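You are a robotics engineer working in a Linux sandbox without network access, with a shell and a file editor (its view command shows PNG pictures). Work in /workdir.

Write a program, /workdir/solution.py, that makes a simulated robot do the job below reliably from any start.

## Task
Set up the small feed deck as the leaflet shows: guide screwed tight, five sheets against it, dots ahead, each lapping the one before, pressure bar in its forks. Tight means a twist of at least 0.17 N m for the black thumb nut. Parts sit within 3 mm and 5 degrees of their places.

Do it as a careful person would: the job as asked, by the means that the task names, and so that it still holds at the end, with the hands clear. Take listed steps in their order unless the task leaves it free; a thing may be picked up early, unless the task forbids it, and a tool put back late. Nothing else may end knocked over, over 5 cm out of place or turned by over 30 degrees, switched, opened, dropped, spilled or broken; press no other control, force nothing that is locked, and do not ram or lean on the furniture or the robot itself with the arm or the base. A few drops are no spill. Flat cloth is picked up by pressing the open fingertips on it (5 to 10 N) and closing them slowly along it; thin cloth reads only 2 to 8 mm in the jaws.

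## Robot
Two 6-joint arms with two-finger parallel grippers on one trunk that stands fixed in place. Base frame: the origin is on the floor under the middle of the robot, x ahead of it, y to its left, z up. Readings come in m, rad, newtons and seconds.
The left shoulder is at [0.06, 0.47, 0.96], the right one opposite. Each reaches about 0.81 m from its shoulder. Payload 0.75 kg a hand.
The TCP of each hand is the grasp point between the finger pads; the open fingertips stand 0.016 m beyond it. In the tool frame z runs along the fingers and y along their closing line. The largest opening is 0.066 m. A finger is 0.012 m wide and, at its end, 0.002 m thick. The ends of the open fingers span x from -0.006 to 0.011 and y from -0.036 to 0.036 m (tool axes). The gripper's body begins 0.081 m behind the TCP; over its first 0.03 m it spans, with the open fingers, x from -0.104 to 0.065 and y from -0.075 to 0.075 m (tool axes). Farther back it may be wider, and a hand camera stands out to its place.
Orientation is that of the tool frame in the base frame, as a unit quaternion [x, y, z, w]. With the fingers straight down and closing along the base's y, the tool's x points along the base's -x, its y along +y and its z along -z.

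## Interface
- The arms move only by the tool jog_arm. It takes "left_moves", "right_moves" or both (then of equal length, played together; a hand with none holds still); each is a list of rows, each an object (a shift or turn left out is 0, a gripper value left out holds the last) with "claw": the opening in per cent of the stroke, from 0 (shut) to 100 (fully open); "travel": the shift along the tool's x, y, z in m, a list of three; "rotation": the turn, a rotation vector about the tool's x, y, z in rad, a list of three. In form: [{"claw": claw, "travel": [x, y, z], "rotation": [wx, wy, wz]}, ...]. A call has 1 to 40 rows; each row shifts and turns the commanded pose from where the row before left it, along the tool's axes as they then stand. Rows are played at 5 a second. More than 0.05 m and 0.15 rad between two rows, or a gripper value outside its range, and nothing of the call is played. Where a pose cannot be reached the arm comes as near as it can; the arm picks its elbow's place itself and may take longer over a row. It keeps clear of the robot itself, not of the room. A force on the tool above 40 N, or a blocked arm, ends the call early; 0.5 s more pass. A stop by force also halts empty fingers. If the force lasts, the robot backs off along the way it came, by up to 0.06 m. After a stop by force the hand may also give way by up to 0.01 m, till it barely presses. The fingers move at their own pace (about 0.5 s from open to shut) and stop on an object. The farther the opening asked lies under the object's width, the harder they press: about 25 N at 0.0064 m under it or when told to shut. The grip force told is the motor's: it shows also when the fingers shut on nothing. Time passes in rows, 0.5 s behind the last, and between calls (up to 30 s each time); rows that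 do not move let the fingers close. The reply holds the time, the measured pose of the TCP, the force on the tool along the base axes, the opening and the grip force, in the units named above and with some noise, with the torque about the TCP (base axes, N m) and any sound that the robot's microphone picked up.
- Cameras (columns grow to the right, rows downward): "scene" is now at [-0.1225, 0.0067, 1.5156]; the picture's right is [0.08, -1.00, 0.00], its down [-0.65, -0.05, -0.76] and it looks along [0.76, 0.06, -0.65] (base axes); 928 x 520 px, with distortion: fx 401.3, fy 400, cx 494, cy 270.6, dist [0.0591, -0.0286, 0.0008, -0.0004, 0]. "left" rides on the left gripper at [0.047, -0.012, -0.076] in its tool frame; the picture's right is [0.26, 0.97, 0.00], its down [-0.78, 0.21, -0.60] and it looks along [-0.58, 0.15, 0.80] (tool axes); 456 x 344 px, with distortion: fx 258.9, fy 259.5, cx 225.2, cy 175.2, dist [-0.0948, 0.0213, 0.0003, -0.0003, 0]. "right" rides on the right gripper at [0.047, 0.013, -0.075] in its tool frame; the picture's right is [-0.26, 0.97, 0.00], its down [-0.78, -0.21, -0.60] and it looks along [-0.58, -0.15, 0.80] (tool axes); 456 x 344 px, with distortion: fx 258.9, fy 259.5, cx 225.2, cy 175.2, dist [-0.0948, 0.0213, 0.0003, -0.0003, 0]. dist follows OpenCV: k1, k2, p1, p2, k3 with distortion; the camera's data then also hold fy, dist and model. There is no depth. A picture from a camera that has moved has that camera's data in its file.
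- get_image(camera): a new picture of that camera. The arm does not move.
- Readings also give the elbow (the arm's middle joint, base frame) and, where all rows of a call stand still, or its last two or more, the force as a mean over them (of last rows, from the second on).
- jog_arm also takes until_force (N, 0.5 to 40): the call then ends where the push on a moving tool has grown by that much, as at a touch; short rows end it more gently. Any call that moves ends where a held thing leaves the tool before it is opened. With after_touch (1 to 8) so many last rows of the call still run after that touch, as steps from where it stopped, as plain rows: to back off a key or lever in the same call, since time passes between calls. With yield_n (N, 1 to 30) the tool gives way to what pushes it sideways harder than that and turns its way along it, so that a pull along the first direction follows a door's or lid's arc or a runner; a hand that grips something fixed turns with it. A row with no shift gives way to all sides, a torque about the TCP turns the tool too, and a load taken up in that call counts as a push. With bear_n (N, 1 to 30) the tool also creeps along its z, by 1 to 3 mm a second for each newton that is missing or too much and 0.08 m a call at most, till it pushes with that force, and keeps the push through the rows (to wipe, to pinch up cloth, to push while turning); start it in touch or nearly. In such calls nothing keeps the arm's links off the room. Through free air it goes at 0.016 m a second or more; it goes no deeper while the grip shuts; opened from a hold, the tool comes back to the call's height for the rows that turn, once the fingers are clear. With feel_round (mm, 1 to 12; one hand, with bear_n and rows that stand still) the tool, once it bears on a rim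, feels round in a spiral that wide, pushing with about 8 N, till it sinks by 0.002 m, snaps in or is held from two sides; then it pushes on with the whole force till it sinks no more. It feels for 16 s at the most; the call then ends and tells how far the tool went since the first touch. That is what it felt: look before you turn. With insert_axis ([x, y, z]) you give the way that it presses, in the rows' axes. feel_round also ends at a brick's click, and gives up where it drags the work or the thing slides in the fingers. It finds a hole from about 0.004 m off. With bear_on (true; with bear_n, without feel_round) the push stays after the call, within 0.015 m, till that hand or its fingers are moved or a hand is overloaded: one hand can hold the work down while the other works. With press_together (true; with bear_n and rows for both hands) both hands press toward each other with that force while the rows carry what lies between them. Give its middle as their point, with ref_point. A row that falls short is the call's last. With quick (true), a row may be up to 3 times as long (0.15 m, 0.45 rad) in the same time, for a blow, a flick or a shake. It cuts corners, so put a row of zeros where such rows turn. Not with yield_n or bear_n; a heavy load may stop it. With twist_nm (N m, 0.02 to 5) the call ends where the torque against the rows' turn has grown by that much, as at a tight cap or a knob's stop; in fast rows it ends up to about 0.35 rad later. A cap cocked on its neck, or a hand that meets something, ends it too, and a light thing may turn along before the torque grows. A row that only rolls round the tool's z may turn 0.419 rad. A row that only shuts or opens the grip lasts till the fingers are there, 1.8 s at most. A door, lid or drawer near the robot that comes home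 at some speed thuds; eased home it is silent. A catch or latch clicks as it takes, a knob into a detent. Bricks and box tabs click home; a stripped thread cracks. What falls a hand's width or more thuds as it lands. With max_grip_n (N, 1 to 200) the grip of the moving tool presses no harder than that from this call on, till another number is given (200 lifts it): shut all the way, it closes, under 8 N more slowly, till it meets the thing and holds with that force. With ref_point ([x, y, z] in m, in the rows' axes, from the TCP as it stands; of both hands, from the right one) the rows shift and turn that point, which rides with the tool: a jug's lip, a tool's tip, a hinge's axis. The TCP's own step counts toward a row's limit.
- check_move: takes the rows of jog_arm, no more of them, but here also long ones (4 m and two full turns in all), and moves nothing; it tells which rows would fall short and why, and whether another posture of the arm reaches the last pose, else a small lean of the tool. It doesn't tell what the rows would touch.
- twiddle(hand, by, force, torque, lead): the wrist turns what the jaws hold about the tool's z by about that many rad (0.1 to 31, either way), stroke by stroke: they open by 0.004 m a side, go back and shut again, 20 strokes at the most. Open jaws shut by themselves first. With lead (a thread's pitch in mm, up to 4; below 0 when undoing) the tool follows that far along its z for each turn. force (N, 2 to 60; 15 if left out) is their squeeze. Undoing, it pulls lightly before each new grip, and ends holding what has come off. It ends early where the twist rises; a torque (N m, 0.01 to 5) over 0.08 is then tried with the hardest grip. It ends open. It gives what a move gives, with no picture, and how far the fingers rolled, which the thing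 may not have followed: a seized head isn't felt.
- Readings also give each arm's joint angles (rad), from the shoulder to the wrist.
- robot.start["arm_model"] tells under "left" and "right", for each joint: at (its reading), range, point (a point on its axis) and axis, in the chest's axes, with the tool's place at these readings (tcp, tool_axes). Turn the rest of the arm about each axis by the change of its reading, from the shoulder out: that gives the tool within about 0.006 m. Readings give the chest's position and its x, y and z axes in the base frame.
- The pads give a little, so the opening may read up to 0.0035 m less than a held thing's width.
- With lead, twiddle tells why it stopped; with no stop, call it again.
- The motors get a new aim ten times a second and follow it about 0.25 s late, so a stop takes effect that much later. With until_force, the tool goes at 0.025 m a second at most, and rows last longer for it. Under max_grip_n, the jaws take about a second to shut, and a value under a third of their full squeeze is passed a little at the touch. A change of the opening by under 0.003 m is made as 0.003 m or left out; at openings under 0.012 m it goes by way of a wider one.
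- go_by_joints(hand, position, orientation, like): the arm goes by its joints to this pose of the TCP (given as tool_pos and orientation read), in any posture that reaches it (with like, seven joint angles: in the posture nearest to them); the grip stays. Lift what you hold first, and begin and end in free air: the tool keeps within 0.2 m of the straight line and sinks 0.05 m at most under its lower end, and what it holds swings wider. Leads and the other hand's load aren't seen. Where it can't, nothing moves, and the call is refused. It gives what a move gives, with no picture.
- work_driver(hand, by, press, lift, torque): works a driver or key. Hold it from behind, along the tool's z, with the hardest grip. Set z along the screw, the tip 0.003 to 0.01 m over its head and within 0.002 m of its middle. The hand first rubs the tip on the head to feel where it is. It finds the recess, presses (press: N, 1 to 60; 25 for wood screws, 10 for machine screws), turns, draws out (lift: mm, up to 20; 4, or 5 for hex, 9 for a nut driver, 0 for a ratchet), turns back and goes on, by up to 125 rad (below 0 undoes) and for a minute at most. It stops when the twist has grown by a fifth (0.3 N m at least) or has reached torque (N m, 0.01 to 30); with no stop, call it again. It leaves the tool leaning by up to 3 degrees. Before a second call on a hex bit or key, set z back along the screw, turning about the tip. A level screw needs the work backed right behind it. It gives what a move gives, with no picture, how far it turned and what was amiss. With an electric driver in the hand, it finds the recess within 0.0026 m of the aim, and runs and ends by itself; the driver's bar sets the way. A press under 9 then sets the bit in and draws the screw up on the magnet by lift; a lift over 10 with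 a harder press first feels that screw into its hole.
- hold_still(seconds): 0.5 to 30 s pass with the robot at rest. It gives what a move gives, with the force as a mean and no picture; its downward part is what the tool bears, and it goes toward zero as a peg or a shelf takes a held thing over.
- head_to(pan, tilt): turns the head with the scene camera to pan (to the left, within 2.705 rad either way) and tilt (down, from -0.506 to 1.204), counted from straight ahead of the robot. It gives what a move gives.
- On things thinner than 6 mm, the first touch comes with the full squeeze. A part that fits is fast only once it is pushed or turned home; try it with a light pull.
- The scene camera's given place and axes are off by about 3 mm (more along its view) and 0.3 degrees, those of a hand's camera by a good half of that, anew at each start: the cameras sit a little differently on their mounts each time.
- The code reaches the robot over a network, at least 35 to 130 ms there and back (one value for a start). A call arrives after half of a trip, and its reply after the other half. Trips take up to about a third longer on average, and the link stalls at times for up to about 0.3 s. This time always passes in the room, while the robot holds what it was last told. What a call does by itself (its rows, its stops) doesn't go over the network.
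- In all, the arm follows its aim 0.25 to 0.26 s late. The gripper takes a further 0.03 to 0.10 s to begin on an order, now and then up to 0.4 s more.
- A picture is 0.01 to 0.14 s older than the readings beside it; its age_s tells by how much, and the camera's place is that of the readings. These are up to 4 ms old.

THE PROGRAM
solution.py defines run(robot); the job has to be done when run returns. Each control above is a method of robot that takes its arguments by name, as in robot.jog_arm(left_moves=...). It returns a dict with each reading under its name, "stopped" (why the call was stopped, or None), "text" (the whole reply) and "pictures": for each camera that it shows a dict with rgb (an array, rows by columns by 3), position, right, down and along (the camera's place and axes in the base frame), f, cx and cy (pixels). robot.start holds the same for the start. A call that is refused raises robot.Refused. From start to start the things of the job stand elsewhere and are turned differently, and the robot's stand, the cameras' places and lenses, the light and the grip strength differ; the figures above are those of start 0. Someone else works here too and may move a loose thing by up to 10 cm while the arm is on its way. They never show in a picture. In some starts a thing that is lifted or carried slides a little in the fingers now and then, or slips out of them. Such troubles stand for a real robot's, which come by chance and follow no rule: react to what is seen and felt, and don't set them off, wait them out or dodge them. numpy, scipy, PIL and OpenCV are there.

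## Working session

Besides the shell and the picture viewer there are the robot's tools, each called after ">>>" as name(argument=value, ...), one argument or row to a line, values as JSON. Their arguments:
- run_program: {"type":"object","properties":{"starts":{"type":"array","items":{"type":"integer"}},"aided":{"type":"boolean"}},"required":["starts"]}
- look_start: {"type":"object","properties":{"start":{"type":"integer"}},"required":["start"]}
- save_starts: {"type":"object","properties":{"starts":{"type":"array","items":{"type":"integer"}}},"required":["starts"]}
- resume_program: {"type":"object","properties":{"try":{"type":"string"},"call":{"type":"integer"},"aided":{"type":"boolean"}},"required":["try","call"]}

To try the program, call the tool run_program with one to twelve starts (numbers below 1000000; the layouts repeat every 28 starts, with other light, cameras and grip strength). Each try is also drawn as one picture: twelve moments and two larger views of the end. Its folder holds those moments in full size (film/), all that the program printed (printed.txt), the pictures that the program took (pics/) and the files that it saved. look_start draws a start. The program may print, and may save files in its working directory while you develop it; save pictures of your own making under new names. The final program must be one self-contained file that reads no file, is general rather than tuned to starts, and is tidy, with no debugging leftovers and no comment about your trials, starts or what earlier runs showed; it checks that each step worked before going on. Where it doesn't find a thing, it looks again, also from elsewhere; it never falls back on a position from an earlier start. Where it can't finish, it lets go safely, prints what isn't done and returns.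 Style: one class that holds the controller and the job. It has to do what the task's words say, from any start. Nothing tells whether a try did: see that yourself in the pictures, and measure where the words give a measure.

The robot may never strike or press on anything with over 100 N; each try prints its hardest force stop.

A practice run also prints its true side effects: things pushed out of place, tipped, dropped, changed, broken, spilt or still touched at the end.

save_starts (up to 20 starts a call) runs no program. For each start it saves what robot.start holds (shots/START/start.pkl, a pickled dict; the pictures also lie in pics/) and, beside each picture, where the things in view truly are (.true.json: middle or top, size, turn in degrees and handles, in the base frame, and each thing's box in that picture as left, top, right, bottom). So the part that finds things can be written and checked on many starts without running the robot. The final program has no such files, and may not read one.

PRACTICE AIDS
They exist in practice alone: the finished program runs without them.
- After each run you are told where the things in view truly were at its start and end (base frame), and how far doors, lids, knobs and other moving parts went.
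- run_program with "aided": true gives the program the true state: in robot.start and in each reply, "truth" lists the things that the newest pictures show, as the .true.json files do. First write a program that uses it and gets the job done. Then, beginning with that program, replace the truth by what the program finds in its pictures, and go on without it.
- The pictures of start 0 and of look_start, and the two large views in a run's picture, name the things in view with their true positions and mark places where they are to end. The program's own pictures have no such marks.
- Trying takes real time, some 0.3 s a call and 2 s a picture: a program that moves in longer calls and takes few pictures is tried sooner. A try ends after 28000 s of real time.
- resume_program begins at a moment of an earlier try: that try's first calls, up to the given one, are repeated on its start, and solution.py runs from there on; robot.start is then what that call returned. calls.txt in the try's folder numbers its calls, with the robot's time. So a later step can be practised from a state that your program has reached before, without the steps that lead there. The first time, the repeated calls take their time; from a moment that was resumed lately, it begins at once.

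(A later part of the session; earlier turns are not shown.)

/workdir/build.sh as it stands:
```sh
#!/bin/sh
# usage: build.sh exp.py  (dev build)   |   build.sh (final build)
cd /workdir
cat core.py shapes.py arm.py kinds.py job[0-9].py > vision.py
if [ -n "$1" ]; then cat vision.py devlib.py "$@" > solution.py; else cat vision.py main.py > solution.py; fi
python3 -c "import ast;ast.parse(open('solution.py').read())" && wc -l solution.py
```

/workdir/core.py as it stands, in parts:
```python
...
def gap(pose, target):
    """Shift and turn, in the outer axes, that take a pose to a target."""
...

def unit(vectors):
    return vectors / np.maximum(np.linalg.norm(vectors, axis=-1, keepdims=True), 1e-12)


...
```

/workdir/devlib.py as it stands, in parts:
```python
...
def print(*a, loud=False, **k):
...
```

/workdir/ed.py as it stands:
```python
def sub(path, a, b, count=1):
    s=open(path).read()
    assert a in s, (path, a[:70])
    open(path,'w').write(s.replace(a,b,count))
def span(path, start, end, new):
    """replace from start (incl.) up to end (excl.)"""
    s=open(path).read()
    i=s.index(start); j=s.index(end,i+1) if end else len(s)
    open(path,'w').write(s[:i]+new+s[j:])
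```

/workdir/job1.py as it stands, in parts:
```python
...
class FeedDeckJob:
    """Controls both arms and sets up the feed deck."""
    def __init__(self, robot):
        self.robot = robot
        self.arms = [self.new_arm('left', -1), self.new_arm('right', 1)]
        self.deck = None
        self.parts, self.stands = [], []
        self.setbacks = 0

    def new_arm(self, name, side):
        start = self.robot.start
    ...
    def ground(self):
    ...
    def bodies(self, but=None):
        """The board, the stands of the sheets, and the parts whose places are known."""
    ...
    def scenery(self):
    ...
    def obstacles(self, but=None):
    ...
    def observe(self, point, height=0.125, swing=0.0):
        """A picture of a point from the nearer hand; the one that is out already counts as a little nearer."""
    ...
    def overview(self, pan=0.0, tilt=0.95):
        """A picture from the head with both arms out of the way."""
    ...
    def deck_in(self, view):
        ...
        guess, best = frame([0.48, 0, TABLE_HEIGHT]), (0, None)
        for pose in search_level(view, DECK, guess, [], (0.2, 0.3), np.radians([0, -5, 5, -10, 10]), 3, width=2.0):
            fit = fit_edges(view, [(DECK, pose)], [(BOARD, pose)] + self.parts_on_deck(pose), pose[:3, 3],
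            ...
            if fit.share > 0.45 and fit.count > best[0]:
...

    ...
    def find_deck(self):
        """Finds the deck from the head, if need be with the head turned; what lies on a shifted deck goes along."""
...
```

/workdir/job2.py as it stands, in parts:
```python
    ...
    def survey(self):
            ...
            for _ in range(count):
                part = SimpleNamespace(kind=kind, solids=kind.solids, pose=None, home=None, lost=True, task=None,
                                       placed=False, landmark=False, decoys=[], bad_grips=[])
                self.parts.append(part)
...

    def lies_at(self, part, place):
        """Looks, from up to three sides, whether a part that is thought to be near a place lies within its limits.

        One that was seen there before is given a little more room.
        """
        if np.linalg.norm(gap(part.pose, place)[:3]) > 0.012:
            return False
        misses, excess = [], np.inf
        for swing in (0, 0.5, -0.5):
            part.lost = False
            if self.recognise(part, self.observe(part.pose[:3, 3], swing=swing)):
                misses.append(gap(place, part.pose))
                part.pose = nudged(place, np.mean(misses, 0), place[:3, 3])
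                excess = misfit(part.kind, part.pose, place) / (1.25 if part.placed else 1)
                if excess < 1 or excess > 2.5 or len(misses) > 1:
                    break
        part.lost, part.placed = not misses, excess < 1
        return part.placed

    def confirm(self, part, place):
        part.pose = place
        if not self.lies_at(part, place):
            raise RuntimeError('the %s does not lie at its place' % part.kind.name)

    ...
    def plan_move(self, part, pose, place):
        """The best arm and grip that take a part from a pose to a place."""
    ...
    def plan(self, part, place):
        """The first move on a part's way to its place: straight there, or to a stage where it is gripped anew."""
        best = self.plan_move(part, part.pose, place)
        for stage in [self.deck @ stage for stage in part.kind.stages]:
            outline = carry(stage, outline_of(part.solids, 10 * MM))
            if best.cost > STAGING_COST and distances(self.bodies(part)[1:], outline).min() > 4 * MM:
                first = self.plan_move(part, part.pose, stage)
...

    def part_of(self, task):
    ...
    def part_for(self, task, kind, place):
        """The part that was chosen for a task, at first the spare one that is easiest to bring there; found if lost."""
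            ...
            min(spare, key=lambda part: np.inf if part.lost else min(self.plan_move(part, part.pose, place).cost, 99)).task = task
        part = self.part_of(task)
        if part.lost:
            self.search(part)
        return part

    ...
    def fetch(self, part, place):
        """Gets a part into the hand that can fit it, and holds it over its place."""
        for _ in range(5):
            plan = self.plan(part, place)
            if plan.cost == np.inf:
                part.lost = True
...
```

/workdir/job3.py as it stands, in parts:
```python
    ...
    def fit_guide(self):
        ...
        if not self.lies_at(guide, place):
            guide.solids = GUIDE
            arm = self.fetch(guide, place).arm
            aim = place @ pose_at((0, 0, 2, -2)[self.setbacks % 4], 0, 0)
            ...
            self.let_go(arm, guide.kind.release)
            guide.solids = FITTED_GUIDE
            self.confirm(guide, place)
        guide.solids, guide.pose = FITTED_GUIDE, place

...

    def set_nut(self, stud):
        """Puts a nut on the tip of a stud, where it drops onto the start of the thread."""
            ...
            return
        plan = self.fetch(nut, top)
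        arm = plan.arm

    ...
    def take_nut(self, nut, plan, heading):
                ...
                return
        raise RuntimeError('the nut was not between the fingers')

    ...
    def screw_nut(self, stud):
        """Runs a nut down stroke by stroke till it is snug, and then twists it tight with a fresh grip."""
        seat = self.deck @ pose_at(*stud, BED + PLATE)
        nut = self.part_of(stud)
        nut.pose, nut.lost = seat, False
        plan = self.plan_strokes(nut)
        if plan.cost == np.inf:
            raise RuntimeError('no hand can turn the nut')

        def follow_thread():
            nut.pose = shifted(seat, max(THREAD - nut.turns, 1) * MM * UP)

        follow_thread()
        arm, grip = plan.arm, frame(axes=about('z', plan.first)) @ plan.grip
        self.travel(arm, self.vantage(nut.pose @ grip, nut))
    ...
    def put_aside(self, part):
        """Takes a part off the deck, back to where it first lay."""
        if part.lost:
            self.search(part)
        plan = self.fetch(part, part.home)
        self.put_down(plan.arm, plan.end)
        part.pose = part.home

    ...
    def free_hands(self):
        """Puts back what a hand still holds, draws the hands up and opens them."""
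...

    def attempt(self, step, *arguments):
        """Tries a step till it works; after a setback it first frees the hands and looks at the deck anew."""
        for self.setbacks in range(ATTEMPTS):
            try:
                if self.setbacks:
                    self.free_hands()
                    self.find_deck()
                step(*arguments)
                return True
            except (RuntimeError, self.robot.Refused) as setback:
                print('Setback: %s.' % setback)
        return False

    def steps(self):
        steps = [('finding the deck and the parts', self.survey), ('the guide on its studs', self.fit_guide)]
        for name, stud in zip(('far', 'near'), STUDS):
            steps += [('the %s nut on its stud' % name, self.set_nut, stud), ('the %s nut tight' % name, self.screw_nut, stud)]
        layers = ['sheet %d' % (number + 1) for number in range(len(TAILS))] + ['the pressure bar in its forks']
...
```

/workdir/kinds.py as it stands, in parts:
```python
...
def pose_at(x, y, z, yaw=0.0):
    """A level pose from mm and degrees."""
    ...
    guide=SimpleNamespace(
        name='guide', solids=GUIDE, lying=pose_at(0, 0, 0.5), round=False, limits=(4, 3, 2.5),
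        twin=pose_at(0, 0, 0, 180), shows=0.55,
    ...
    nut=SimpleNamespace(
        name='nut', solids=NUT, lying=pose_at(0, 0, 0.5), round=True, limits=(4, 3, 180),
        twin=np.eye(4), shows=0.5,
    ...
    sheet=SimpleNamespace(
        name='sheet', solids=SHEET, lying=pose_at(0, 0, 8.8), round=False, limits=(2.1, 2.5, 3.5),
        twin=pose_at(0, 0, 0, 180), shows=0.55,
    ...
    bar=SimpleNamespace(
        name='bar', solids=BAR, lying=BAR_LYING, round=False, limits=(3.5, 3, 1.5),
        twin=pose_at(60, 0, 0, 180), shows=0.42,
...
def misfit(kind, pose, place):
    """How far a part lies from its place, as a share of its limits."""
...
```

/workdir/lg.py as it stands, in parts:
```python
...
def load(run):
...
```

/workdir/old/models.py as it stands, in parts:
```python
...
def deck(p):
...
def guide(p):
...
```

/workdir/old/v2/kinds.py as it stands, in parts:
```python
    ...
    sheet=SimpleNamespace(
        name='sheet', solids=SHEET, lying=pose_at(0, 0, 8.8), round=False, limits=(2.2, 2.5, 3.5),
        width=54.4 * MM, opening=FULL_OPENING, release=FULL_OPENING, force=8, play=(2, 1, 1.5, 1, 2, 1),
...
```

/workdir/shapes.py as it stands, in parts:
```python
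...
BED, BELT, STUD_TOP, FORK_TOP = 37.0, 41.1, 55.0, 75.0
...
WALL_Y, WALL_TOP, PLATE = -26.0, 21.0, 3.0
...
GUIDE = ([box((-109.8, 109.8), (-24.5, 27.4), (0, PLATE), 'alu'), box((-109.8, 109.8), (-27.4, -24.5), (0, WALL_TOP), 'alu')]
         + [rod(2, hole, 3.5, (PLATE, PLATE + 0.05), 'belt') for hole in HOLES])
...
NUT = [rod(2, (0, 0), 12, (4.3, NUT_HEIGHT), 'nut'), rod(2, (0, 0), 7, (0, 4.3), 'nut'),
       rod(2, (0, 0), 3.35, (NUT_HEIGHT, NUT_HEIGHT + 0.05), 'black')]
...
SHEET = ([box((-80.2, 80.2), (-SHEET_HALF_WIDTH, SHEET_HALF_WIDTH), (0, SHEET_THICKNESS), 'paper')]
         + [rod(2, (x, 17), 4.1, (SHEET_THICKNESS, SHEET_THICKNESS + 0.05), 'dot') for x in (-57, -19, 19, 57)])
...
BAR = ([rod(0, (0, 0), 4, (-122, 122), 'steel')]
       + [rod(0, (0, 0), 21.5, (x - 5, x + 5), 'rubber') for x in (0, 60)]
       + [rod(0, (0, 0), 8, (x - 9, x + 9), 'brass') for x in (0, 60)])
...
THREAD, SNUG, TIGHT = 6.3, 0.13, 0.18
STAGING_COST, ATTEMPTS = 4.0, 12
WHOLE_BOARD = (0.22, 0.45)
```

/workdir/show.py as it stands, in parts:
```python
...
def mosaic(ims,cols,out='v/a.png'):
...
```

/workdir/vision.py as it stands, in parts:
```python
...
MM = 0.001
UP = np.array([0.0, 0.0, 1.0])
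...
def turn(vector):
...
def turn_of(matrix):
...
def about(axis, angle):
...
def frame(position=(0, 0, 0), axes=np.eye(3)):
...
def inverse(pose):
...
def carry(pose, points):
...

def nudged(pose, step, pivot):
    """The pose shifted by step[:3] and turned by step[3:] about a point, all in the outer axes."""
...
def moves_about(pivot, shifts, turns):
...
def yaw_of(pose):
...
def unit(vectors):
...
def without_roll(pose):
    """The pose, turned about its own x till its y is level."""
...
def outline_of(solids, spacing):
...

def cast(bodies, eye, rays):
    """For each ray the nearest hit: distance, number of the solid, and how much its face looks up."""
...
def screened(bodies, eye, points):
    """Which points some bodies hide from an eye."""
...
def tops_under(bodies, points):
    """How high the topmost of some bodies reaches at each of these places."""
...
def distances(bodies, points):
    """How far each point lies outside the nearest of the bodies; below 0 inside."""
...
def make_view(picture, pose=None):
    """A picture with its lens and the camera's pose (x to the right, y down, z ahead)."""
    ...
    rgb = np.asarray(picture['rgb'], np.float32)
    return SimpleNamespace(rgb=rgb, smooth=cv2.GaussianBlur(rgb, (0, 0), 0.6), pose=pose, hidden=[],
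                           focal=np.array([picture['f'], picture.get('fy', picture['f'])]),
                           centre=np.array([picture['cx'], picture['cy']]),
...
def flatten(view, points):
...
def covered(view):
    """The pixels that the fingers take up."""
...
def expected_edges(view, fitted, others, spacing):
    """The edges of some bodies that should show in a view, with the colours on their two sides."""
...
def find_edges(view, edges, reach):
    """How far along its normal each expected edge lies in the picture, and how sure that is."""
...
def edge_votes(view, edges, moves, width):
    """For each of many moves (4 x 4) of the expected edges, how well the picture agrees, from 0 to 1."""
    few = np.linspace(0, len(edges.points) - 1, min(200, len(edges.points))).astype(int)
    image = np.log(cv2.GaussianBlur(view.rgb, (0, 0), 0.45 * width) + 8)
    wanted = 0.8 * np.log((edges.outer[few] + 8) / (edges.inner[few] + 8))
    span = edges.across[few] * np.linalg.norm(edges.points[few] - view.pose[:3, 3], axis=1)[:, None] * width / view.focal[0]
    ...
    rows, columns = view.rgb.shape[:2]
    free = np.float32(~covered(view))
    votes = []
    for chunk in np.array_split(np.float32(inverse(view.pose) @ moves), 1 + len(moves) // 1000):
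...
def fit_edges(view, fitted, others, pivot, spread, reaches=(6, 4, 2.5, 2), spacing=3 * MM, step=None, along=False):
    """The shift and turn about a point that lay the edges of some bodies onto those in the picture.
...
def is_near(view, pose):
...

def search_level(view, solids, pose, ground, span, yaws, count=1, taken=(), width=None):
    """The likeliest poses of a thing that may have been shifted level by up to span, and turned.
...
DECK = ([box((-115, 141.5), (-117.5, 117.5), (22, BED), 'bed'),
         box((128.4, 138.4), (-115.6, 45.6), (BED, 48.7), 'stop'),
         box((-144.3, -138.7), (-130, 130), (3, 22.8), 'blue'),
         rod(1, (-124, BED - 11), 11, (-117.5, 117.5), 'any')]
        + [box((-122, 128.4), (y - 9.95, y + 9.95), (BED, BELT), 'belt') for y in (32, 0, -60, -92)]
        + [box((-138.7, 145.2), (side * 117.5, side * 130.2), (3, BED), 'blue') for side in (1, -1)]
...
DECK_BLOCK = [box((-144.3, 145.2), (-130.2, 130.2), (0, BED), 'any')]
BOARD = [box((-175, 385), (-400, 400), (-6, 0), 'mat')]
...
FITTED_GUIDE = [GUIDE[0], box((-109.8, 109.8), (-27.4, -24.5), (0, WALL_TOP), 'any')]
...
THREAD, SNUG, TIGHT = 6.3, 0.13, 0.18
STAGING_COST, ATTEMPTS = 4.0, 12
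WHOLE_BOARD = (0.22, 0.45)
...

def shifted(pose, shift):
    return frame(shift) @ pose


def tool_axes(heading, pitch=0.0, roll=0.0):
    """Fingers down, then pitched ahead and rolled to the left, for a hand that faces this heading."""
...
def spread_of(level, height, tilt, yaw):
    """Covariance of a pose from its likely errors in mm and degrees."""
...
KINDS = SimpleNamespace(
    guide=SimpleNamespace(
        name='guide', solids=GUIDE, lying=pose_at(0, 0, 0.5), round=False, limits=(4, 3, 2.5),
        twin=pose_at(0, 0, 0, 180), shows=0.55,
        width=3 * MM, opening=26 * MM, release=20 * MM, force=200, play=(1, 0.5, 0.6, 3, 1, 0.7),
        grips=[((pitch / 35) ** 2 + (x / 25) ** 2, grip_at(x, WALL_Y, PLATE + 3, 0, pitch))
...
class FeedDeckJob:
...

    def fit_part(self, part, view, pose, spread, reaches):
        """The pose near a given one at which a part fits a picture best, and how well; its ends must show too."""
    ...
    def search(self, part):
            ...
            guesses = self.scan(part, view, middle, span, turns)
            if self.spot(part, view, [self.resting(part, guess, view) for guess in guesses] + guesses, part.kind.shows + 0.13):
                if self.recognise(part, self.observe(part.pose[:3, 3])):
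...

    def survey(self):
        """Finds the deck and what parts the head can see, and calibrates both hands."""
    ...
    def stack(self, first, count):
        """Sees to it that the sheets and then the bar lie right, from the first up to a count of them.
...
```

```bash
cd /workdir && python3 - <<'E'
from ed import *
sub('core.py', '''def cast(bodies, eye, rays):''', '''def underside_of(solids):
    """Points on the faces of a part that look down, a little in from its ends and sides."""
    halves = np.abs(outline_of(solids, 1.0)[:, :2]).max(0) - 2.5 * MM
    grid = np.stack(np.meshgrid(*[np.linspace(-half, half, 2 * int(half / (4 * MM)) + 3) for half in halves], [0.0]), -1)
    eye = -20 * UP
    rays = unit(grid.reshape(-1, 3) - eye)
    depth = cast([(solids, np.eye(4))], eye, rays)[0]
    return eye + depth[depth < np.inf, None] * rays[depth < np.inf]


def cast(bodies, eye, rays):''')
sub('core.py', "pose=pose, hidden=[],\n", "pose=pose, hidden=[], blurred={},\n")
sub('core.py', """    image = np.log(cv2.GaussianBlur(view.rgb, (0, 0), 0.45 * width) + 8)
""", """    if width not in view.blurred:
        view.blurred[width] = np.log(cv2.GaussianBlur(view.rgb, (0, 0), 0.45 * width) + 8), np.float32(~covered(view))
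    image, free = view.blurred[width]
""")
sub('core.py', """    free = np.float32(~covered(view))
    votes = []""", """    votes = []""")
span('core.py', 'def search_level(', None, '''def search_level(view, solids, pose, ground, span, yaws, taken=(), width=None):
    """The better poses, each with its vote, of a thing that may have been shifted level by up to span, and turned.

    Its middle lies neither on nor behind any of the bodies in taken.
    """
    origin, width = pose[:3, 3], width or (3.0 if is_near(view, pose) else 1.5)
    pace = 1.1 * width * np.linalg.norm(origin - view.pose[:3, 3]) / view.focal[0]
    sweeps = [np.arange(-int(extent / pace), int(extent / pace) + 1) * pace for extent in span]
    shifts = np.stack(np.meshgrid(*sweeps, [0.0]), -1).reshape(-1, 3)
    middles = origin + shifts
    shifts = shifts[(distances(taken, middles) > 6 * MM) & (np.abs(flatten(view, middles)) < 1.3).all(1)
                    & ~screened(taken, view.pose[:3, 3], middles + 0.01 * UP)]
    bare = SimpleNamespace(**{**vars(view), 'hidden': None})
    found = []
    for yaw in yaws if len(shifts) else ():
        turned = nudged(pose, np.r_[0, 0, 0, 0, 0, yaw], origin)
        edges = expected_edges(bare, [(solids, turned)], ground, 4 * MM)
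        if len(edges.points) >= 8:
            votes = edge_votes(view, edges, moves_about(origin, shifts, np.zeros_like(shifts)), width)
            found += [(votes[i], shifted(turned, shifts[i])) for i in np.argsort(-votes)[:1 + len(votes) // 50]]
    return found


def likeliest(found, count):
    """Of some poses with their votes, the best that lie apart."""
    picked = []
    for _, pose in sorted(found, key=lambda pair: -pair[0]):
        if len(picked) < count and all(np.linalg.norm(pose[:3, 3] - other[:3, 3]) > 0.022 for other in picked):
            picked.append(pose)
    return picked
''')
sub('arm.py', '''def shifted(pose, shift):
    return frame(shift) @ pose


''', '')
sub('core.py', '''def nudged(''', '''def shifted(pose, shift):
    return frame(shift) @ pose


def nudged(''')
sub('job1.py', """        for pose in search_level(view, DECK, guess, [], (0.2, 0.3), np.radians([0, -5, 5, -10, 10]), 3, width=2.0):""",
"""        for pose in likeliest(search_level(view, DECK, guess, [], (0.2, 0.3), np.radians([0, -5, 5, -10, 10]), width=2.0), 3):""")
span('job2.py', '    def fit_part(', '    def survey(', '''    def shown_edges(self, part, view):
        """Points on those edges of the deck and the other parts that a picture truly shows."""
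        edges = expected_edges(view, [(DECK, self.deck)] + self.bodies(part)[1:], [(BOARD, self.deck)], 2 * MM)
        if len(edges.points) == 0:
            return edges.points
        offsets, sureness = find_edges(view, edges, 2)
        return edges.points[(sureness > 0.5) & (np.abs(offsets) < 1.2)]

    def fit_part(self, part, view, pose, spread, reaches, shown=np.zeros((0, 3))):
        """The pose near a given one at which a part fits a picture best, and how well.

        Its ends must show too, and the shown edges of other things must not lie behind it.
        """
        fit = fit_edges(view, [(part.solids, pose)], self.obstacles(part), pose[:3, 3], spread, reaches, 2 * MM)
        found = SimpleNamespace(pose=nudged(pose, fit.step, pose[:3, 3]), share=0.0, score=0.0)
        if fit.count >= 20:
            crosswise = fit.good[np.abs(fit.edges.tangents @ pose[:3, 0]) < 0.7]
            behind = screened([(part.solids, found.pose)], view.pose[:3, 3], shown).sum()
            found.share = min(fit.count / (len(fit.good) + behind), (crosswise.sum() + 6) / (len(crosswise) + 6) + 0.2)
            found.score = fit.count - 0.3 * (len(fit.good) - fit.count) - behind
            found.behind = behind / len(fit.good)
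        return found

    def let_down(self, part, pose):
        """How a part would lie on the things under it at the place and heading of a pose."""
        axes, below = about('z', yaw_of(pose)), [(DECK, self.deck)] + self.bodies(part)
        underside, weight = underside_of(part.solids), outline_of(part.solids, 5 * MM).mean(0)
        for _ in range(2):
            offsets = underside @ axes.T
            tops = np.maximum(tops_under(below, np.r_[pose[:2, 3], self.ground()] + offsets), self.ground())
            height, *slopes = linprog([1, *(axes @ weight)[:2]], -np.c_[np.ones(len(offsets)), offsets[:, :2]],
                                      offsets[:, 2] - tops, bounds=[(None, None), (-0.6, 0.6), (-0.6, 0.6)]).x
            axes = turn(np.arctan([slopes[1], -slopes[0], 0])) @ axes
            if np.hypot(*slopes) < 0.15:
                break
        return frame([*pose[:2, 3], height], axes)

    def resting(self, part, pose, view):
        """How a part that a picture shows at this pose would lie on the things under it."""
        sight = pose[:3, 3] - view.pose[:3, 3]
        for _ in range(2):
            rest = self.let_down(part, pose)
            pose = frame(pose[:3, 3] + sight * (rest[2, 3] - pose[2, 3]) / sight[2], rest[:3, :3])
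        return pose

    def spot(self, part, view, guesses, least):
        """Takes the pose of a part from the best of some guesses, the first by preference, if a picture bears it out."""
        mates = [other.pose[:3, 3] for other in self.parts if other is not part and other.kind is part.kind and not other.lost]
        guesses = [guess for guess in guesses if all(np.linalg.norm(guess[:3, 3] - mate) > 8 * MM for mate in mates)]
        if not guesses:
            return False
        near, shown = is_near(view, guesses[0]), self.shown_edges(part, view)
        spread = spread_of(4, 0.5, 0.3, 1) if part.kind.round else spread_of(4, 2, 2 if near else 0.7, 3)
        reaches = (7, 5, 3, 2, 2) if near else (3, 2.5, 2, 2)
        fits = [self.fit_part(part, view, guess, spread, reaches, shown) for guess in guesses]
        best = max(fits, key=lambda fit: (fit.share >= least, fit.score * (1.05 if fit is fits[0] else 1)))
        if not part.kind.round and part.solids is not FITTED_GUIDE:
            twin = self.fit_part(part, view, best.pose @ part.kind.twin, spread, reaches, shown)
            if twin.score > best.score * (1.0 if part.lost else 1.1) and twin.share > part.kind.shows + CLEARLY:
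                best = twin
        rest = self.resting(part, best.pose, view)
        if abs(rest[2, 3] - best.pose[2, 3]) < 4 * MM:
            rested = self.fit_part(part, view, rest, spread_of(3, 0.3, 0.3, 2), (4, 3, 2, 2), shown)
            best = rested if rested.share > best.share - 0.05 else best
        if best.share >= least:
            part.pose, part.lost = without_roll(best.pose) if part.kind is KINDS.bar else best.pose, False
        return best.share >= least

    def recognise(self, part, view):
        """Whether a picture from a hand shows a part about where it is thought to lie; notes where exactly."""
        found = search_level(view, part.solids, part.pose, self.obstacles(part), (0.015, 0.015),
                             np.radians([0] if part.kind.round else (0, -3, 3)))
        part.lost = not self.spot(part, view, [part.pose] + likeliest(found, 1), part.kind.shows)
        return not part.lost

    def scan(self, part, view, middle, span, yaws):
        """Guesses for a part that lies on the bare board within a span of a point, turned by one of these degrees."""
        pose = self.deck @ part.kind.lying
        pose[:2, 3] = middle[:2]
        taken = [(DECK_BLOCK, self.deck)] + self.scenery() + self.bodies(part)[1:] + part.decoys
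        yaws = np.radians([0] if part.kind.round else yaws)
        return likeliest(search_level(view, part.solids, pose, [(BOARD, self.deck)], span, yaws, taken), 4)

    def toss(self, part, view, last, level, yaw):
        """Guesses for a part that fell about this far (m and rad) from a pose, whatever it came to lie on."""
        found = []
        for x, y, angle in self.chance.normal(size=(150 if part.kind.round else 500, 3)) * (level, level, yaw):
            pose = self.let_down(part, nudged(last, np.r_[x, y, 0, 0, 0, angle], last[:3, 3]))
            found += search_level(view, part.solids, pose, self.obstacles(part), (0.01, 0.01), [0],
                                  self.scenery() + part.decoys, 4.5 if is_near(view, last) else 1.5)
        return likeliest(found, 6)

    def outlooks(self, last):
        """Pictures that may show a lost part, each with the middle, the span and the turns (degrees) to search in it."""

    def search(self, part):
        """Looks for a lost part from the head and from the hands: about where it last was, and all over the board."""

''')
sub('job1.py', "        self.setbacks = 0\n", "        self.setbacks = 0\n        self.chance = np.random.default_rng(0)\n")
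sub('shapes.py', "STAGING_COST, ATTEMPTS = 4.0, 12", "STAGING_COST, ATTEMPTS, CLEARLY = 4.0, 12, 0.13")
E
sed -i 's/kind.shows + 0.13/kind.shows + CLEARLY/' job2.py && ./build.sh full.py && cat > fs.py <<'E'
"""offline test of finding dropped parts: cases from INJECT lines / slips in traces"""
from vision import *
import pickle,glob,sys,time,re
from multiprocessing import Pool
np.set_printoptions(suppress=True,precision=1,linewidth=200)
CENTRE = dict(guide=(0, 0, 10.5), nut=(0, 0, 7), sheet=(0, 0, 1.3), bar=(0, 0, 0))
def cases(prefixes):
    out=[]
    for d in [d for p in prefixes for d in sorted(glob.glob('runs/%s*'%p))]:
        t=open(d+'/trace.txt').read(); step=None; seen=set()
        for line in t.split('\n'):
            m=re.match(r'#### step (\d+)',line)
            if m: step=int(m.group(1))
            m=re.match(r'\s+\[\d+-(\d+)\] \w+ raised the (\w+) slipped',line)
            if m and m.group(1) not in seen: seen.add(m.group(1)); out.append((d,step,int(m.group(1)),m.group(2)))
    return out
def setup(case):
    d,step,call,name=case
    log=pickle.load(open(d+'/log.pkl','rb'))
    job=FeedDeckJob.__new__(FeedDeckJob); vars(job).update(pickle.load(open(d+'/ck_%d.pkl'%step,'rb'))[1]); job.chance=np.random.default_rng(0)
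    for p in job.parts:
        p.kind=getattr(KINDS,p.kind.name); p.solids=FITTED_GUIDE if p.kind.name=='guide' and step>1 else p.kind.solids
    E=[e for e in log if e['call']>call]; sc=next(e for e in E if e['cam']=='scene'); hand=next((e for e in E if e['cam']!='scene'),None)
    T=[t for t in sc['truth'] if name in t['name']]
    P=[p for p in job.parts if p.kind.name==name and not p.lost]
    far=lambda t:min([np.linalg.norm(carry(p.pose,np.array(CENTRE[name])*MM)-t['centre']) for p in P])
    t=max(T,key=far)
    part=max(P,key=lambda p:min(np.linalg.norm(carry(p.pose,np.array(CENTRE[name])*MM)-u['centre']) for u in T))
    part.lost=True; part.decoys=[]
    views=[make_view(sc['picture'])]
    if hand and hand['fits']:
        v=make_view(hand['picture'],hand['fits'][-1]['pose']); v.hidden=hand['fits'][-1]['hidden']; views.append(v)
    yaw=np.radians(t['yaw']+(90 if name=='guide' else 0))
    return job,part,views,t,frame(t['centre'],about('z',yaw))
def one(case):
    job,part,views,t,true=setup(case); out=['%s %d %s %s tilt %d'%(case[0][5:],case[2],case[3],((true[:3,3]-job.deck[:3,3])*1000).round(),t['tilt'])]
    last=nudged(true,np.r_[0.015,-0.012,0.03,0,0,0.12],true[:3,3])
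    err=lambda p:np.linalg.norm(carry(p,np.array(CENTRE[case[3]])*MM)-true[:3,3])*1000
    for v in views:
        t0=time.time(); part.lost=True
        G=job.toss(part,v,last,0.025,0.2)
        fits=[]; f0=FeedDeckJob.fit_part
        def f(*a):
            x=f0(job,*a); fits.append(x); return x
        job.fit_part=f
        ok=job.spot(part,v,G,part.kind.shows+CLEARLY)
        out.append('   %s %.0fs %s %s | '%('near' if is_near(v,last) else 'head',time.time()-t0,ok,'err %.0f tilt %.0f'%(err(part.pose),np.degrees(np.arccos(part.pose[2,2]))) if ok else '')+' '.join('%.0f:%.2f(%.2f)'%(err(x.pose),x.share,getattr(x,'behind',0)) for x in fits))
    return '\n'.join(out)
if __name__=='__main__':
    C=cases(sys.argv[1].split(','))
    if len(sys.argv)>2: C=[c for c in C if c[3] in sys.argv[2:]]
    for o in Pool(2).imap(one,C): print(o,flush=True)
E
export OMP_NUM_THREADS=1 OPENBLAS_NUM_THREADS=1; time python3 fs.py 042 guide bar sheet
```

```text
1977 solution.py
042_start16 43 guide [   2. -199.   12.] tilt 0
   head 29s True err 3 tilt 0 | 2:0.81(0.00) 32:0.35(0.00) 34:0.33(0.00) 61:0.39(0.00) 23:0.48(0.00) 68:0.36(0.00) 3:0.68(0.00) 3:0.81(0.00)
   near 27s True err 3 tilt 0 | 3:0.70(0.00) 69:0.36(0.00) 18:0.26(0.05) 25:0.21(0.00) 64:0.28(0.00) 28:0.16(0.00) 4:0.40(0.00) 3:0.70(0.00)
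042_start16 92 guide [ -5. -24.  53.] tilt 0
   head 28s True err 2 tilt 0 | 2:0.69(0.25) 35:0.40(0.22) 22:0.50(0.29) 58:0.10(1.18) 40:0.32(0.70) 38:0.28(1.09) 2:0.45(0.21) 2:0.69(0.25)
   near 28s True err 3 tilt 0 | 4:0.93(0.00) 44:0.10(0.68) 49:0.00(0.00) 24:0.34(0.12) 42:0.28(0.91) 3:0.96(0.03) 3:0.66(0.00) 3:0.98(0.00)
042_start16 453 sheet [-30. 151.  26.] tilt 37
   head 27s True err 5 tilt 32 | 5:0.83(0.01) 33:0.42(0.08) 23:0.34(0.07) 40:0.50(0.04) 30:0.24(0.00) 80:0.14(0.90) 6:0.64(0.02) 9:0.25(0.00)
   near 25s True err 30 tilt 63 | 42:0.38(0.18) 30:0.84(0.00) 12:0.65(0.00) 20:0.53(0.00) 41:0.30(0.09) 94:0.08(0.84) 30:0.78(0.00)
042_start16 499 sheet [-95. -38.  44.] tilt 0
   head 21s True err 2 tilt 0 | 2:0.82(0.22) 37:0.48(0.31) 39:0.39(0.28) 65:0.37(0.29) 23:0.17(0.46) 20:0.19(0.25) 2:0.37(0.25) 2:0.82(0.21)
   near 20s True err 2 tilt 0 | 2:0.91(0.09) 39:0.51(0.12) 41:0.38(0.27) 20:0.25(0.04) 32:0.18(0.19) 60:0.14(0.54) 2:0.38(0.08) 2:0.91(0.09)multiprocessing.pool.RemoteTraceback: 
"""
Traceback (most recent call last):
  File "/workdir/fs.py", line 36, in one
    job,part,views,t,true=setup(case); out=['%s %d %s %s tilt %d'%(case[0][5:],case[2],case[3],((true[:3,3]-job.deck[:3,3])*1000).round(),t['tilt'])]
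                          ~~~~~^^^^^^
  File "/workdir/fs.py", line 27, in setup
    t=max(T,key=far)
  File "/workdir/fs.py", line 26, in <lambda>
    far=lambda t:min([np.linalg.norm(carry(p.pose,np.array(CENTRE[name])*MM)-t['centre']) for p in P])
                 ~~~^^^^^^^^^^^^^^^^^^^^^^^^^^^^^^^^^^^^^^^^^^^^^^^^^^^^^^^^^^^^^^^^^^^^^^^^^^^^^^^^^^
ValueError: min() iterable argument is empty
"""

The above exception was the direct cause of the following exception:

Traceback (most recent call last):
  File "/workdir/fs.py", line 52, in <module>
    for o in Pool(2).imap(one,C): print(o,flush=True)
             ~~~~~~~~~~~~^^^^^^^
ValueError: min() iterable argument is empty

real	1m48.935s
user	3m24.617s
sys	0m0.920s
```

```bash
cd /workdir && python3 - <<'E'
from ed import *
sub('fs.py',"P=[p for p in job.parts if p.kind.name==name and not p.lost]\n","P=[p for p in job.parts if p.kind.name==name and not p.lost] or [p for p in job.parts if p.kind.name==name]\n    for p in P:\n        if p.pose is None: p.pose=np.eye(4)\n")
sub('fs.py',"    if len(sys.argv)>2: C=[c for c in C if c[3] in sys.argv[2:]]","    if len(sys.argv)>2: C=[c for c in C if c[3] in sys.argv[2:]]\n    C=[c for c in C if 'start16' not in c[0] or c[3]=='nut']")
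sub('job2.py',"behind = screened([(part.solids, found.pose)], view.pose[:3, 3], shown).sum()","behind = max(screened([(part.solids, found.pose)], view.pose[:3, 3], shown).sum() - 0.15 * len(fit.good), 0)")
E
./build.sh full.py; export OMP_NUM_THREADS=1 OPENBLAS_NUM_THREADS=1; time python3 fs.py 042 2>&1 | tail -50
```

```text
1977 solution.py
042_start15 84 nut [51. 21. 50.] tilt 17
   head 4s True err 4 tilt 18 | 4:0.97(0.00) 69:0.44(0.23) 71:0.43(0.22) 35:0.23(0.08) 26:0.27(0.03) 16:0.49(0.03) 4:0.99(0.00)
   near 5s False  | 7:0.60(0.00) 18:0.23(0.00) 30:0.00(0.00) 70:0.35(0.13) 69:0.34(0.17) 74:0.17(0.12) 8:0.59(0.00)
042_start16 172 nut [  31. -193.    9.] tilt 0
   head 4s True err 3 tilt 0 | 3:0.85(0.00) 16:0.32(0.00) 22:0.00(0.00) 24:0.00(0.00) 59:0.00(0.00) 44:0.00(0.00) 3:0.85(0.00)
   near 4s True err 3 tilt 0 | 3:0.91(0.00) 20:0.23(0.00) 66:0.00(0.00) 118:0.00(0.00) 85:0.00(0.00) 22:0.00(0.00) 3:0.95(0.00)
042_start18 69 guide [ 2. 80. 53.] tilt 20
   head 35s False  | 9:0.68(0.00) 54:0.28(0.91) 71:0.23(1.18) 84:0.23(0.85) 10:0.37(0.10) 53:0.47(0.00) 9:0.36(0.00) 8:0.66(0.00)
   near 30s False  | 53:0.31(0.90) 74:0.25(0.91) 57:0.28(1.08) 8:0.60(0.28) 88:0.25(1.12) 72:0.09(0.78) 10:0.43(0.35) 8:0.56(0.08)
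042_start24 61 guide [ 2. 74. 58.] tilt 28
   head 32s True err 1 tilt 30 | 3:0.71(0.00) 30:0.45(0.00) 65:0.24(1.37) 52:0.47(0.00) 29:0.49(0.00) 46:0.24(0.93) 3:0.60(0.00) 1:0.72(0.00)
   near 26s False  | 17:0.24(0.00) 16:0.18(0.08) 81:0.36(1.21) 29:0.39(0.00) 88:0.38(0.18) 33:0.25(0.04) 30:0.26(0.00) 28:0.38(0.00)
042_start6 101 nut [ 103. -291.   14.] tilt 0
   head 3s True err 8 tilt 0 | 8:0.91(0.00) 77:0.00(0.00) 56:0.00(0.00) 55:0.49(0.18) 56:0.32(0.01) 67:0.25(0.14) 8:0.92(0.00)
   near 3s False  | 58:0.00(0.00) 47:0.00(0.00) 61:0.00(0.00) 71:0.00(0.00) 19:0.00(0.00) 19:0.00(0.00) 57:0.42(0.00)
042_start6 123 nut [ 103. -291.   14.] tilt 0
   head 3s True err 8 tilt 0 | 8:0.94(0.00) 77:0.00(0.00) 54:0.46(0.22) 56:0.00(0.00) 67:0.25(0.13) 50:0.37(0.05) 8:0.93(0.00)
   near 3s False  | 57:0.00(0.00) 51:0.00(0.00) 70:0.00(0.00) 32:0.00(0.00) 19:0.00(0.00) 19:0.00(0.00) 57:0.00(0.00)
042_start6 465 bar [  73. -105.   73.] tilt 33
   head 20s True err 7 tilt 32 | 7:0.86(0.00) 32:0.41(0.00) 27:0.28(0.09) 39:0.35(0.00) 53:0.32(0.03) 72:0.23(0.06) 62:0.82(0.00) 7:0.85(0.00)
   near 22s True err 7 tilt 31 | 6:0.73(0.00) 29:0.16(0.15) 41:0.23(0.00) 54:0.12(0.00) 38:0.24(0.00) 59:0.30(0.00) 58:0.69(0.00) 7:0.73(0.00)
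042_start9 317 nut [  20. -294.   10.] tilt 0
   head 3s True err 7 tilt 0 | 7:0.85(0.00) 69:0.91(0.00) 48:0.36(0.00) 76:0.44(0.11) 62:0.50(0.18) 11:0.36(0.00) 7:0.85(0.00)
   near 4s True err 6 tilt 0 | 6:0.93(0.00) 55:0.00(0.00) 43:0.38(0.07) 11:0.27(0.00) 67:0.24(0.20) 56:0.29(0.05) 6:0.94(0.00)
real	1m57.235s
user	3m16.569s
sys	0m1.174s
```

```bash
cd /workdir && cat > t1.py <<'E'
from fs import *
from show import mosaic
ims=[]
def draw(v,fit,sc=1.5):
    im=cv2.resize(np.uint8(v.rgb[:,:,::-1]),None,fx=sc,fy=sc,interpolation=cv2.INTER_CUBIC)
    for u,g in zip(fit.edges.pixels,fit.good): cv2.circle(im,tuple(int(a*16) for a in (u+0.5)*sc-0.5),12,(0,255,0) if g else (0,0,255),-1,cv2.LINE_AA,4)
    return np.ascontiguousarray(im[::-1,::-1])
for c in cases(['042_start18','042_start24']):
    job,part,views,t,true=setup(c)
    G=job.toss(part,views[0],true,0.01,0.05); job.spot(part,views[0],G,0.5); print(t,(inverse(job.deck)@part.pose)[:3,3]*1000,np.degrees(turn_of(inverse(job.deck)@part.pose)))
    for spread in (spread_of(4,2,2,3),spread_of(4,4,6,3)):
        fit=fit_edges(views[1],[(part.solids,part.pose)],job.obstacles(part),part.pose[:3,3],spread,(7,5,3,2,2),2*MM)
        print(fit.share,fit.count,np.r_[fit.step[:3]*1000,np.degrees(fit.step[3:])]); ims.append(draw(views[1],fit))
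mosaic(ims,2)
E
python3 t1.py
```

```text
{'name': 'aluminium guide', 'centre': [0.496, -0.07, 0.794], 'size': [0.055, 0.22, 0.021], 'yaw': -89.0, 'tilt': 20, 'foot_top_z': [0.772, 0.817]} [-2.9 82.4 51. ] [34.   0.2  0.9]
0.5454545454545454 258 [ 1.9  0.2 -8.5 -7.9 -2.4 -2.4]
0.6724137931034483 312 [ -0.   -2.8  -2.  -19.9   0.2  -0.1]
{'name': 'aluminium guide', 'centre': [0.381, 0.072, 0.794], 'size': [0.055, 0.22, 0.021], 'yaw': -90.0, 'tilt': 28, 'foot_top_z': [0.772, 0.816]} [ 2.6 78.3 49.6] [30.3 -0.2 -0.4]
0.6778711484593838 242 [ 0.4 -0.8 -0.9 -2.2  0.2 -0.1]
0.6787709497206704 243 [ 0.6 -1.  -1.2 -2.3  0.1 -0.1]
```

View /workdir/v/a.png

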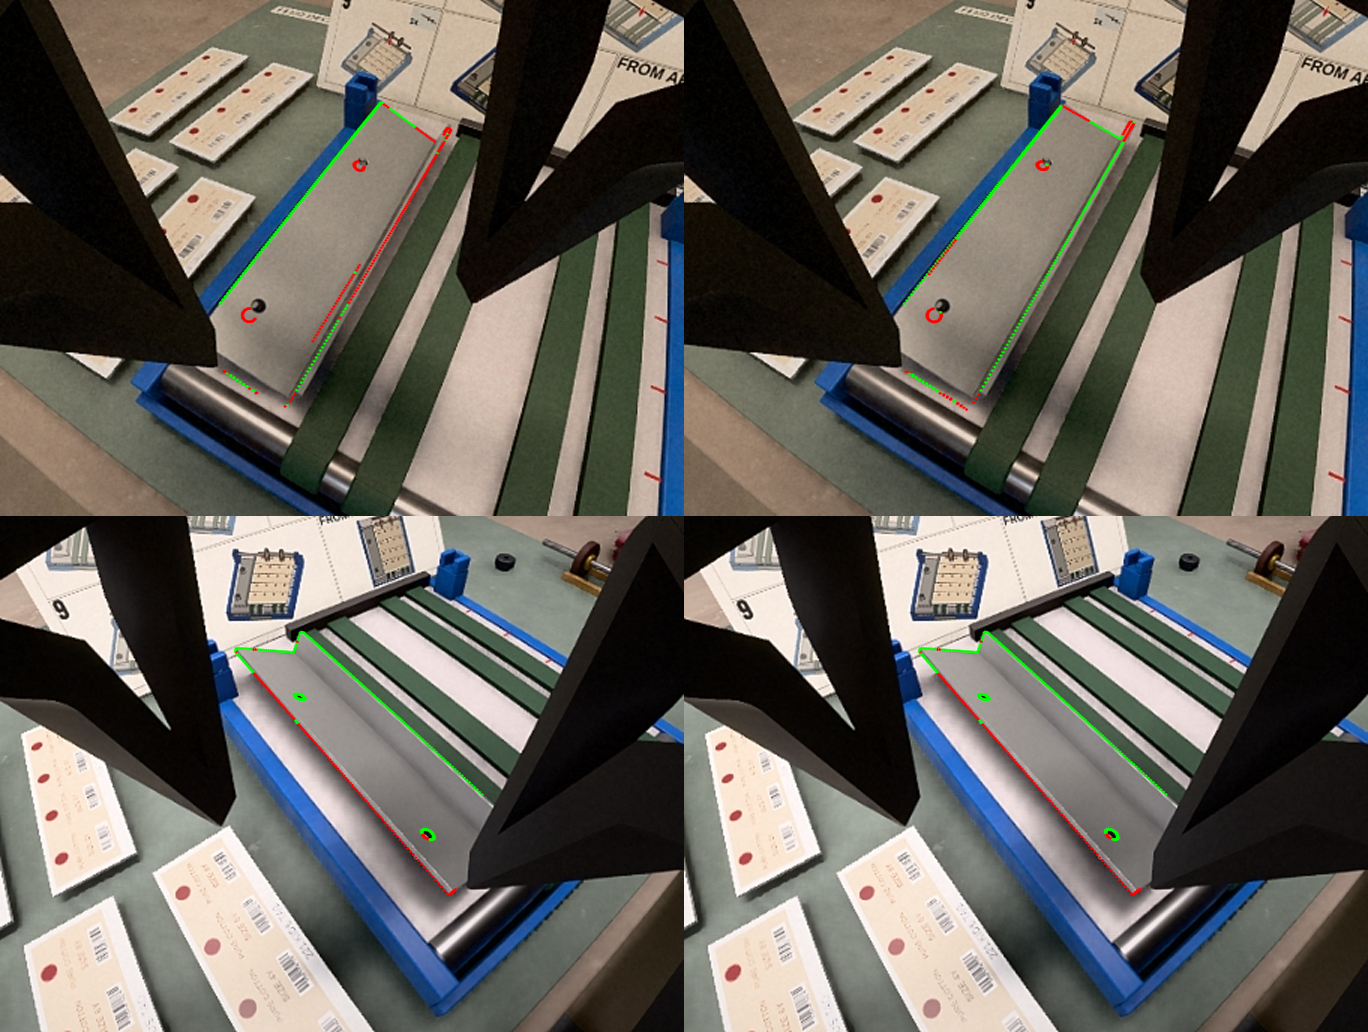

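```bash
cd /workdir && python3 - <<'E'
from ed import *
sub('job2.py',"            found.behind = behind / len(fit.good)\n","")
sub('job2.py',"""        spread = spread_of(4, 0.5, 0.3, 1) if part.kind.round else spread_of(4, 2, 2 if near else 0.7, 3)
        reaches = (7, 5, 3, 2, 2) if near else (3, 2.5, 2, 2)
        fits = [self.fit_part(part, view, guess, spread, reaches, shown) for guess in guesses]
""","""        usual = spread_of(4, 0.5, 0.3, 1) if part.kind.round else spread_of(4, 2, 2 if near else 0.7, 3)

        def fit_from(pose):
            spread = usual if is_level(pose) else spread_of(4, 2, 5, 3)
            return self.fit_part(part, view, pose, spread, (7, 5, 3, 2, 2) if near else (3, 2.5, 2, 2), shown)

        fits = [fit_from(guess) for guess in guesses]
""")
sub('job2.py',"twin = self.fit_part(part, view, best.pose @ part.kind.twin, spread, reaches, shown)","twin = fit_from(best.pose @ part.kind.twin)")
sub('core.py','''def unit(vectors):''','''def is_level(pose):
    return pose[2, 2] > 0.99


def unit(vectors):''')
span('job2.py','    def outlooks(','    def survey(','''    def outlooks(self, part):
        """Pictures that may show a lost part, each with guesses for it: first round where it last was, then all over."""
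        head, last, turns = self.overview(), part.pose, np.arange(-44, 45, 4)
        if last is not None:
            point, turns = np.r_[last[:2, 3], self.ground() + 0.02], turns + np.degrees(yaw_of(inverse(self.deck) @ last))
            yield head, self.scan(part, head, point, (0.12, 0.12), turns)
            yield head, [part.goal] + self.toss(part, head, last, 0.03, 0.2)
            view = self.observe(point, 0.16)
            yield view, [part.goal] + self.scan(part, view, point, (0.12, 0.12), turns) + self.toss(part, view, last, 0.03, 0.2)
            yield head, self.toss(part, head, last, 0.07, 0.6)
        yield head, self.scan(part, head, self.deck[:3, 3], WHOLE_BOARD, (0, -4, 4))
        for point in [carry(self.deck, [x, y, 0]) for y in (-0.24, 0.24, -0.36) for x in (-0.09, 0.1)]:
            view = self.observe(point, 0.16)
            yield view, self.scan(part, view, point, (0.12, 0.12), turns)
        yield head, self.scan(part, head, self.deck[:3, 3], WHOLE_BOARD, np.arange(-88, 89, 5))

    def search(self, part):
        """Looks for a lost part from the head and from the hands, and makes sure of it from near."""
        part.solids, part.decoys = part.kind.solids, []
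        for view, guesses in self.outlooks(part):
            if self.spot(part, view, guesses + [self.resting(part, guess, view) for guess in guesses], part.kind.shows + 0.08):
                if any(self.recognise(part, self.observe(part.pose[:3, 3], swing=swing)) for swing in (0, 0.5)):
                    return
                part.decoys.append((NUT, shifted(part.pose, -7 * MM * UP)))
        raise RuntimeError('the %s was not found' % part.kind.name)

''')
sub('job2.py',"pose=None, home=None, lost=True, task=None,\n                                       placed=False,","pose=None, home=None, goal=None, task=None,\n                                       lost=True, placed=False,")
span('job2.py','    def lies_at(','    def confirm(','''    def lies_at(self, part, place):
        """Looks, from up to three sides, whether a part that is thought to be near a place lies within its limits.

        One that was seen there before, or has been tried often, is given a little more room.
        """
        miss = gap(place, part.pose)
        if np.linalg.norm(miss[:3]) > 0.013 or np.linalg.norm(miss[3:5 if part.kind.round else 6]) > 0.2:
            return False
        misses, excess, room = [], np.inf, min(1 + 0.2 * part.placed + 0.06 * self.setbacks, 1.35)
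        part.solids, part.pose = part.kind.fitted, place
        for swing in (0, 0.5, -0.5):
            part.lost = False
            if self.recognise(part, self.observe(part.pose[:3, 3], swing=swing)):
                misses.append(gap(place, part.pose))
                part.pose = nudged(place, np.mean(misses, 0), place[:3, 3])
                excess = misfit(part.kind, part.pose, place) / room
                if excess < 1 or excess > 2.5 or len(misses) > 1:
                    break
        part.lost, part.placed = not misses, excess < 1
        part.solids = part.kind.fitted if part.placed else part.kind.solids
        return part.placed

''')
sub('job2.py',"part.solids is not FITTED_GUIDE","part.solids is part.kind.solids")
sub('job2.py',"""        part = self.part_of(task)
        if part.lost:""","""        part = self.part_of(task)
        part.goal = place
        if part.lost:""")
sub('job2.py',"""        best = self.plan_move(part, part.pose, place)
        for stage""","""        best = self.plan_move(part, part.pose, place)
        if part.kind is KINDS.guide and not is_level(part.pose):
            best.cost += 3 * STAGING_COST
        for stage""")
sub('job2.py',"""        for _ in range(5):
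            plan = self.plan(part, place)
""","""        if part.lost:
            raise RuntimeError('the %s is out of sight' % part.kind.name)
        for _ in range(5):
            plan = self.plan(part, place)
""")
sub('kinds.py',"name='guide', solids=GUIDE, ","name='guide', solids=GUIDE, fitted=FITTED_GUIDE, ")
sub('kinds.py',"name='nut', solids=NUT, ","name='nut', solids=NUT, fitted=NUT, ")
sub('kinds.py',"name='sheet', solids=SHEET, ","name='sheet', solids=SHEET, fitted=SHEET, ")
sub('kinds.py',"name='bar', solids=BAR, ","name='bar', solids=BAR, fitted=BAR, ")
sub('kinds.py',"limits=(2.1, 2.5, 3.5)","limits=(2.2, 2.5, 3.5)")
sub('job3.py',"""            guide.solids = GUIDE
""","")
sub('job3.py',"""            guide.solids = FITTED_GUIDE
            self.confirm(guide, place)
        guide.solids, guide.pose = FITTED_GUIDE, place""","""            self.confirm(guide, place)
        guide.pose = place""")
span('job3.py','    def set_nut(','        plan = self.fetch(nut, top)','''    def on_thread(self, stud, turns):
        """The pose of a nut that has made so many turns on a stud."""
        return self.deck @ pose_at(*stud, BED + PLATE + max(THREAD - turns, 0))

    def set_nut(self, stud):
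        """Puts a nut on the tip of a stud, where it drops onto the start of the thread."""
        top, start = self.deck @ pose_at(*stud, STUD_TOP), self.on_thread(stud, 0)
        nut = self.part_for(stud, KINDS.nut, start)
        nut.turns = 0.0
        if self.lies_at(nut, start):
            return
''')
sub('job3.py',"""        raise RuntimeError('the nut was not between the fingers')""","""        nut.lost = True
        raise RuntimeError('the nut was not between the fingers')""")
sub('job3.py',"""        seat = self.deck @ pose_at(*stud, BED + PLATE)
        nut = self.part_of(stud)
        nut.pose, nut.lost = seat, False
""","""        seat = self.on_thread(stud, THREAD)
        nut = self.part_for(stud, KINDS.nut, self.on_thread(stud, self.part_of(stud).turns))
        if np.linalg.norm(gap(nut.pose, seat)[:2]) > 8 * MM:
            self.set_nut(stud)
        nut.pose = seat
""")
sub('job3.py',"""        def follow_thread():
            nut.pose = shifted(seat, max(THREAD - nut.turns, 1) * MM * UP)

        follow_thread()
""","""        nut.pose = self.on_thread(stud, min(nut.turns, THREAD - 1))
""")
sub('job3.py',"""            follow_thread()
""","""            nut.pose = self.on_thread(stud, min(nut.turns, THREAD - 1))
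""")
sub('job3.py',"""            raise RuntimeError('no hand can turn the nut')

        nut.pose""","""            raise RuntimeError('no hand can turn the nut')
        nut.pose""")
span('job3.py','    def attempt(','    def steps(','''    def attempt(self, step, *arguments):
        """Tries a step till it works; after a setback it first frees the hands and looks at the deck anew."""
        reasons = []
        while len(reasons) < ATTEMPTS and all(reasons.count(reason) < REPEATS for reason in reasons):
            self.setbacks = len(reasons)
            try:
                if self.setbacks:
                    self.free_hands()
                    self.find_deck()
                step(*arguments)
                return True
            except (RuntimeError, self.robot.Refused) as setback:
                print('Setback: %s.' % setback)
                reasons.append(str(setback))
        return False

''')
sub('shapes.py',"STAGING_COST, ATTEMPTS, CLEARLY = 4.0, 12, 0.13","STAGING_COST, CLEARLY = 4.0, 0.13\nATTEMPTS, REPEATS = 14, 6")
E
grep -n "lies_at\|part.lost" job3.py; sed -n '/def stack/,/the whole job/p' job3.py
```

```text
8:        if not self.lies_at(guide, place):
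31:        if self.lies_at(nut, start):
174:        if self.lies_at(sheet, place):
191:        if self.lies_at(bar, place):
203:        if part.lost:
219:            while above and not self.lies_at(self.part_of(number), self.sheet_place(number)):
    def stack(self, first, count):
        """Sees to it that the sheets and then the bar lie right, from the first up to a count of them.

        After a setback it begins at the bottom. What lies on a sheet that has been shifted is taken off.
        """
        tasks = [*range(len(TAILS)), 'bar'][:count]
        if self.part_of(tasks[-1]) and self.part_of(tasks[-1]).lost:
            self.search(self.part_of(tasks[-1]))
        for number in range(0 if self.setbacks else first, count):
            above = [part for task in tasks[number + 1:] for part in self.on_deck() if part.task == task]
            while above and not self.lies_at(self.part_of(number), self.sheet_place(number)):
                self.put_aside(above.pop())
            if tasks[number] == 'bar':
                self.fit_bar()
            elif not above:
                self.lay_sheet(number)

    # ------------------------------------------------------------ the whole job
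```

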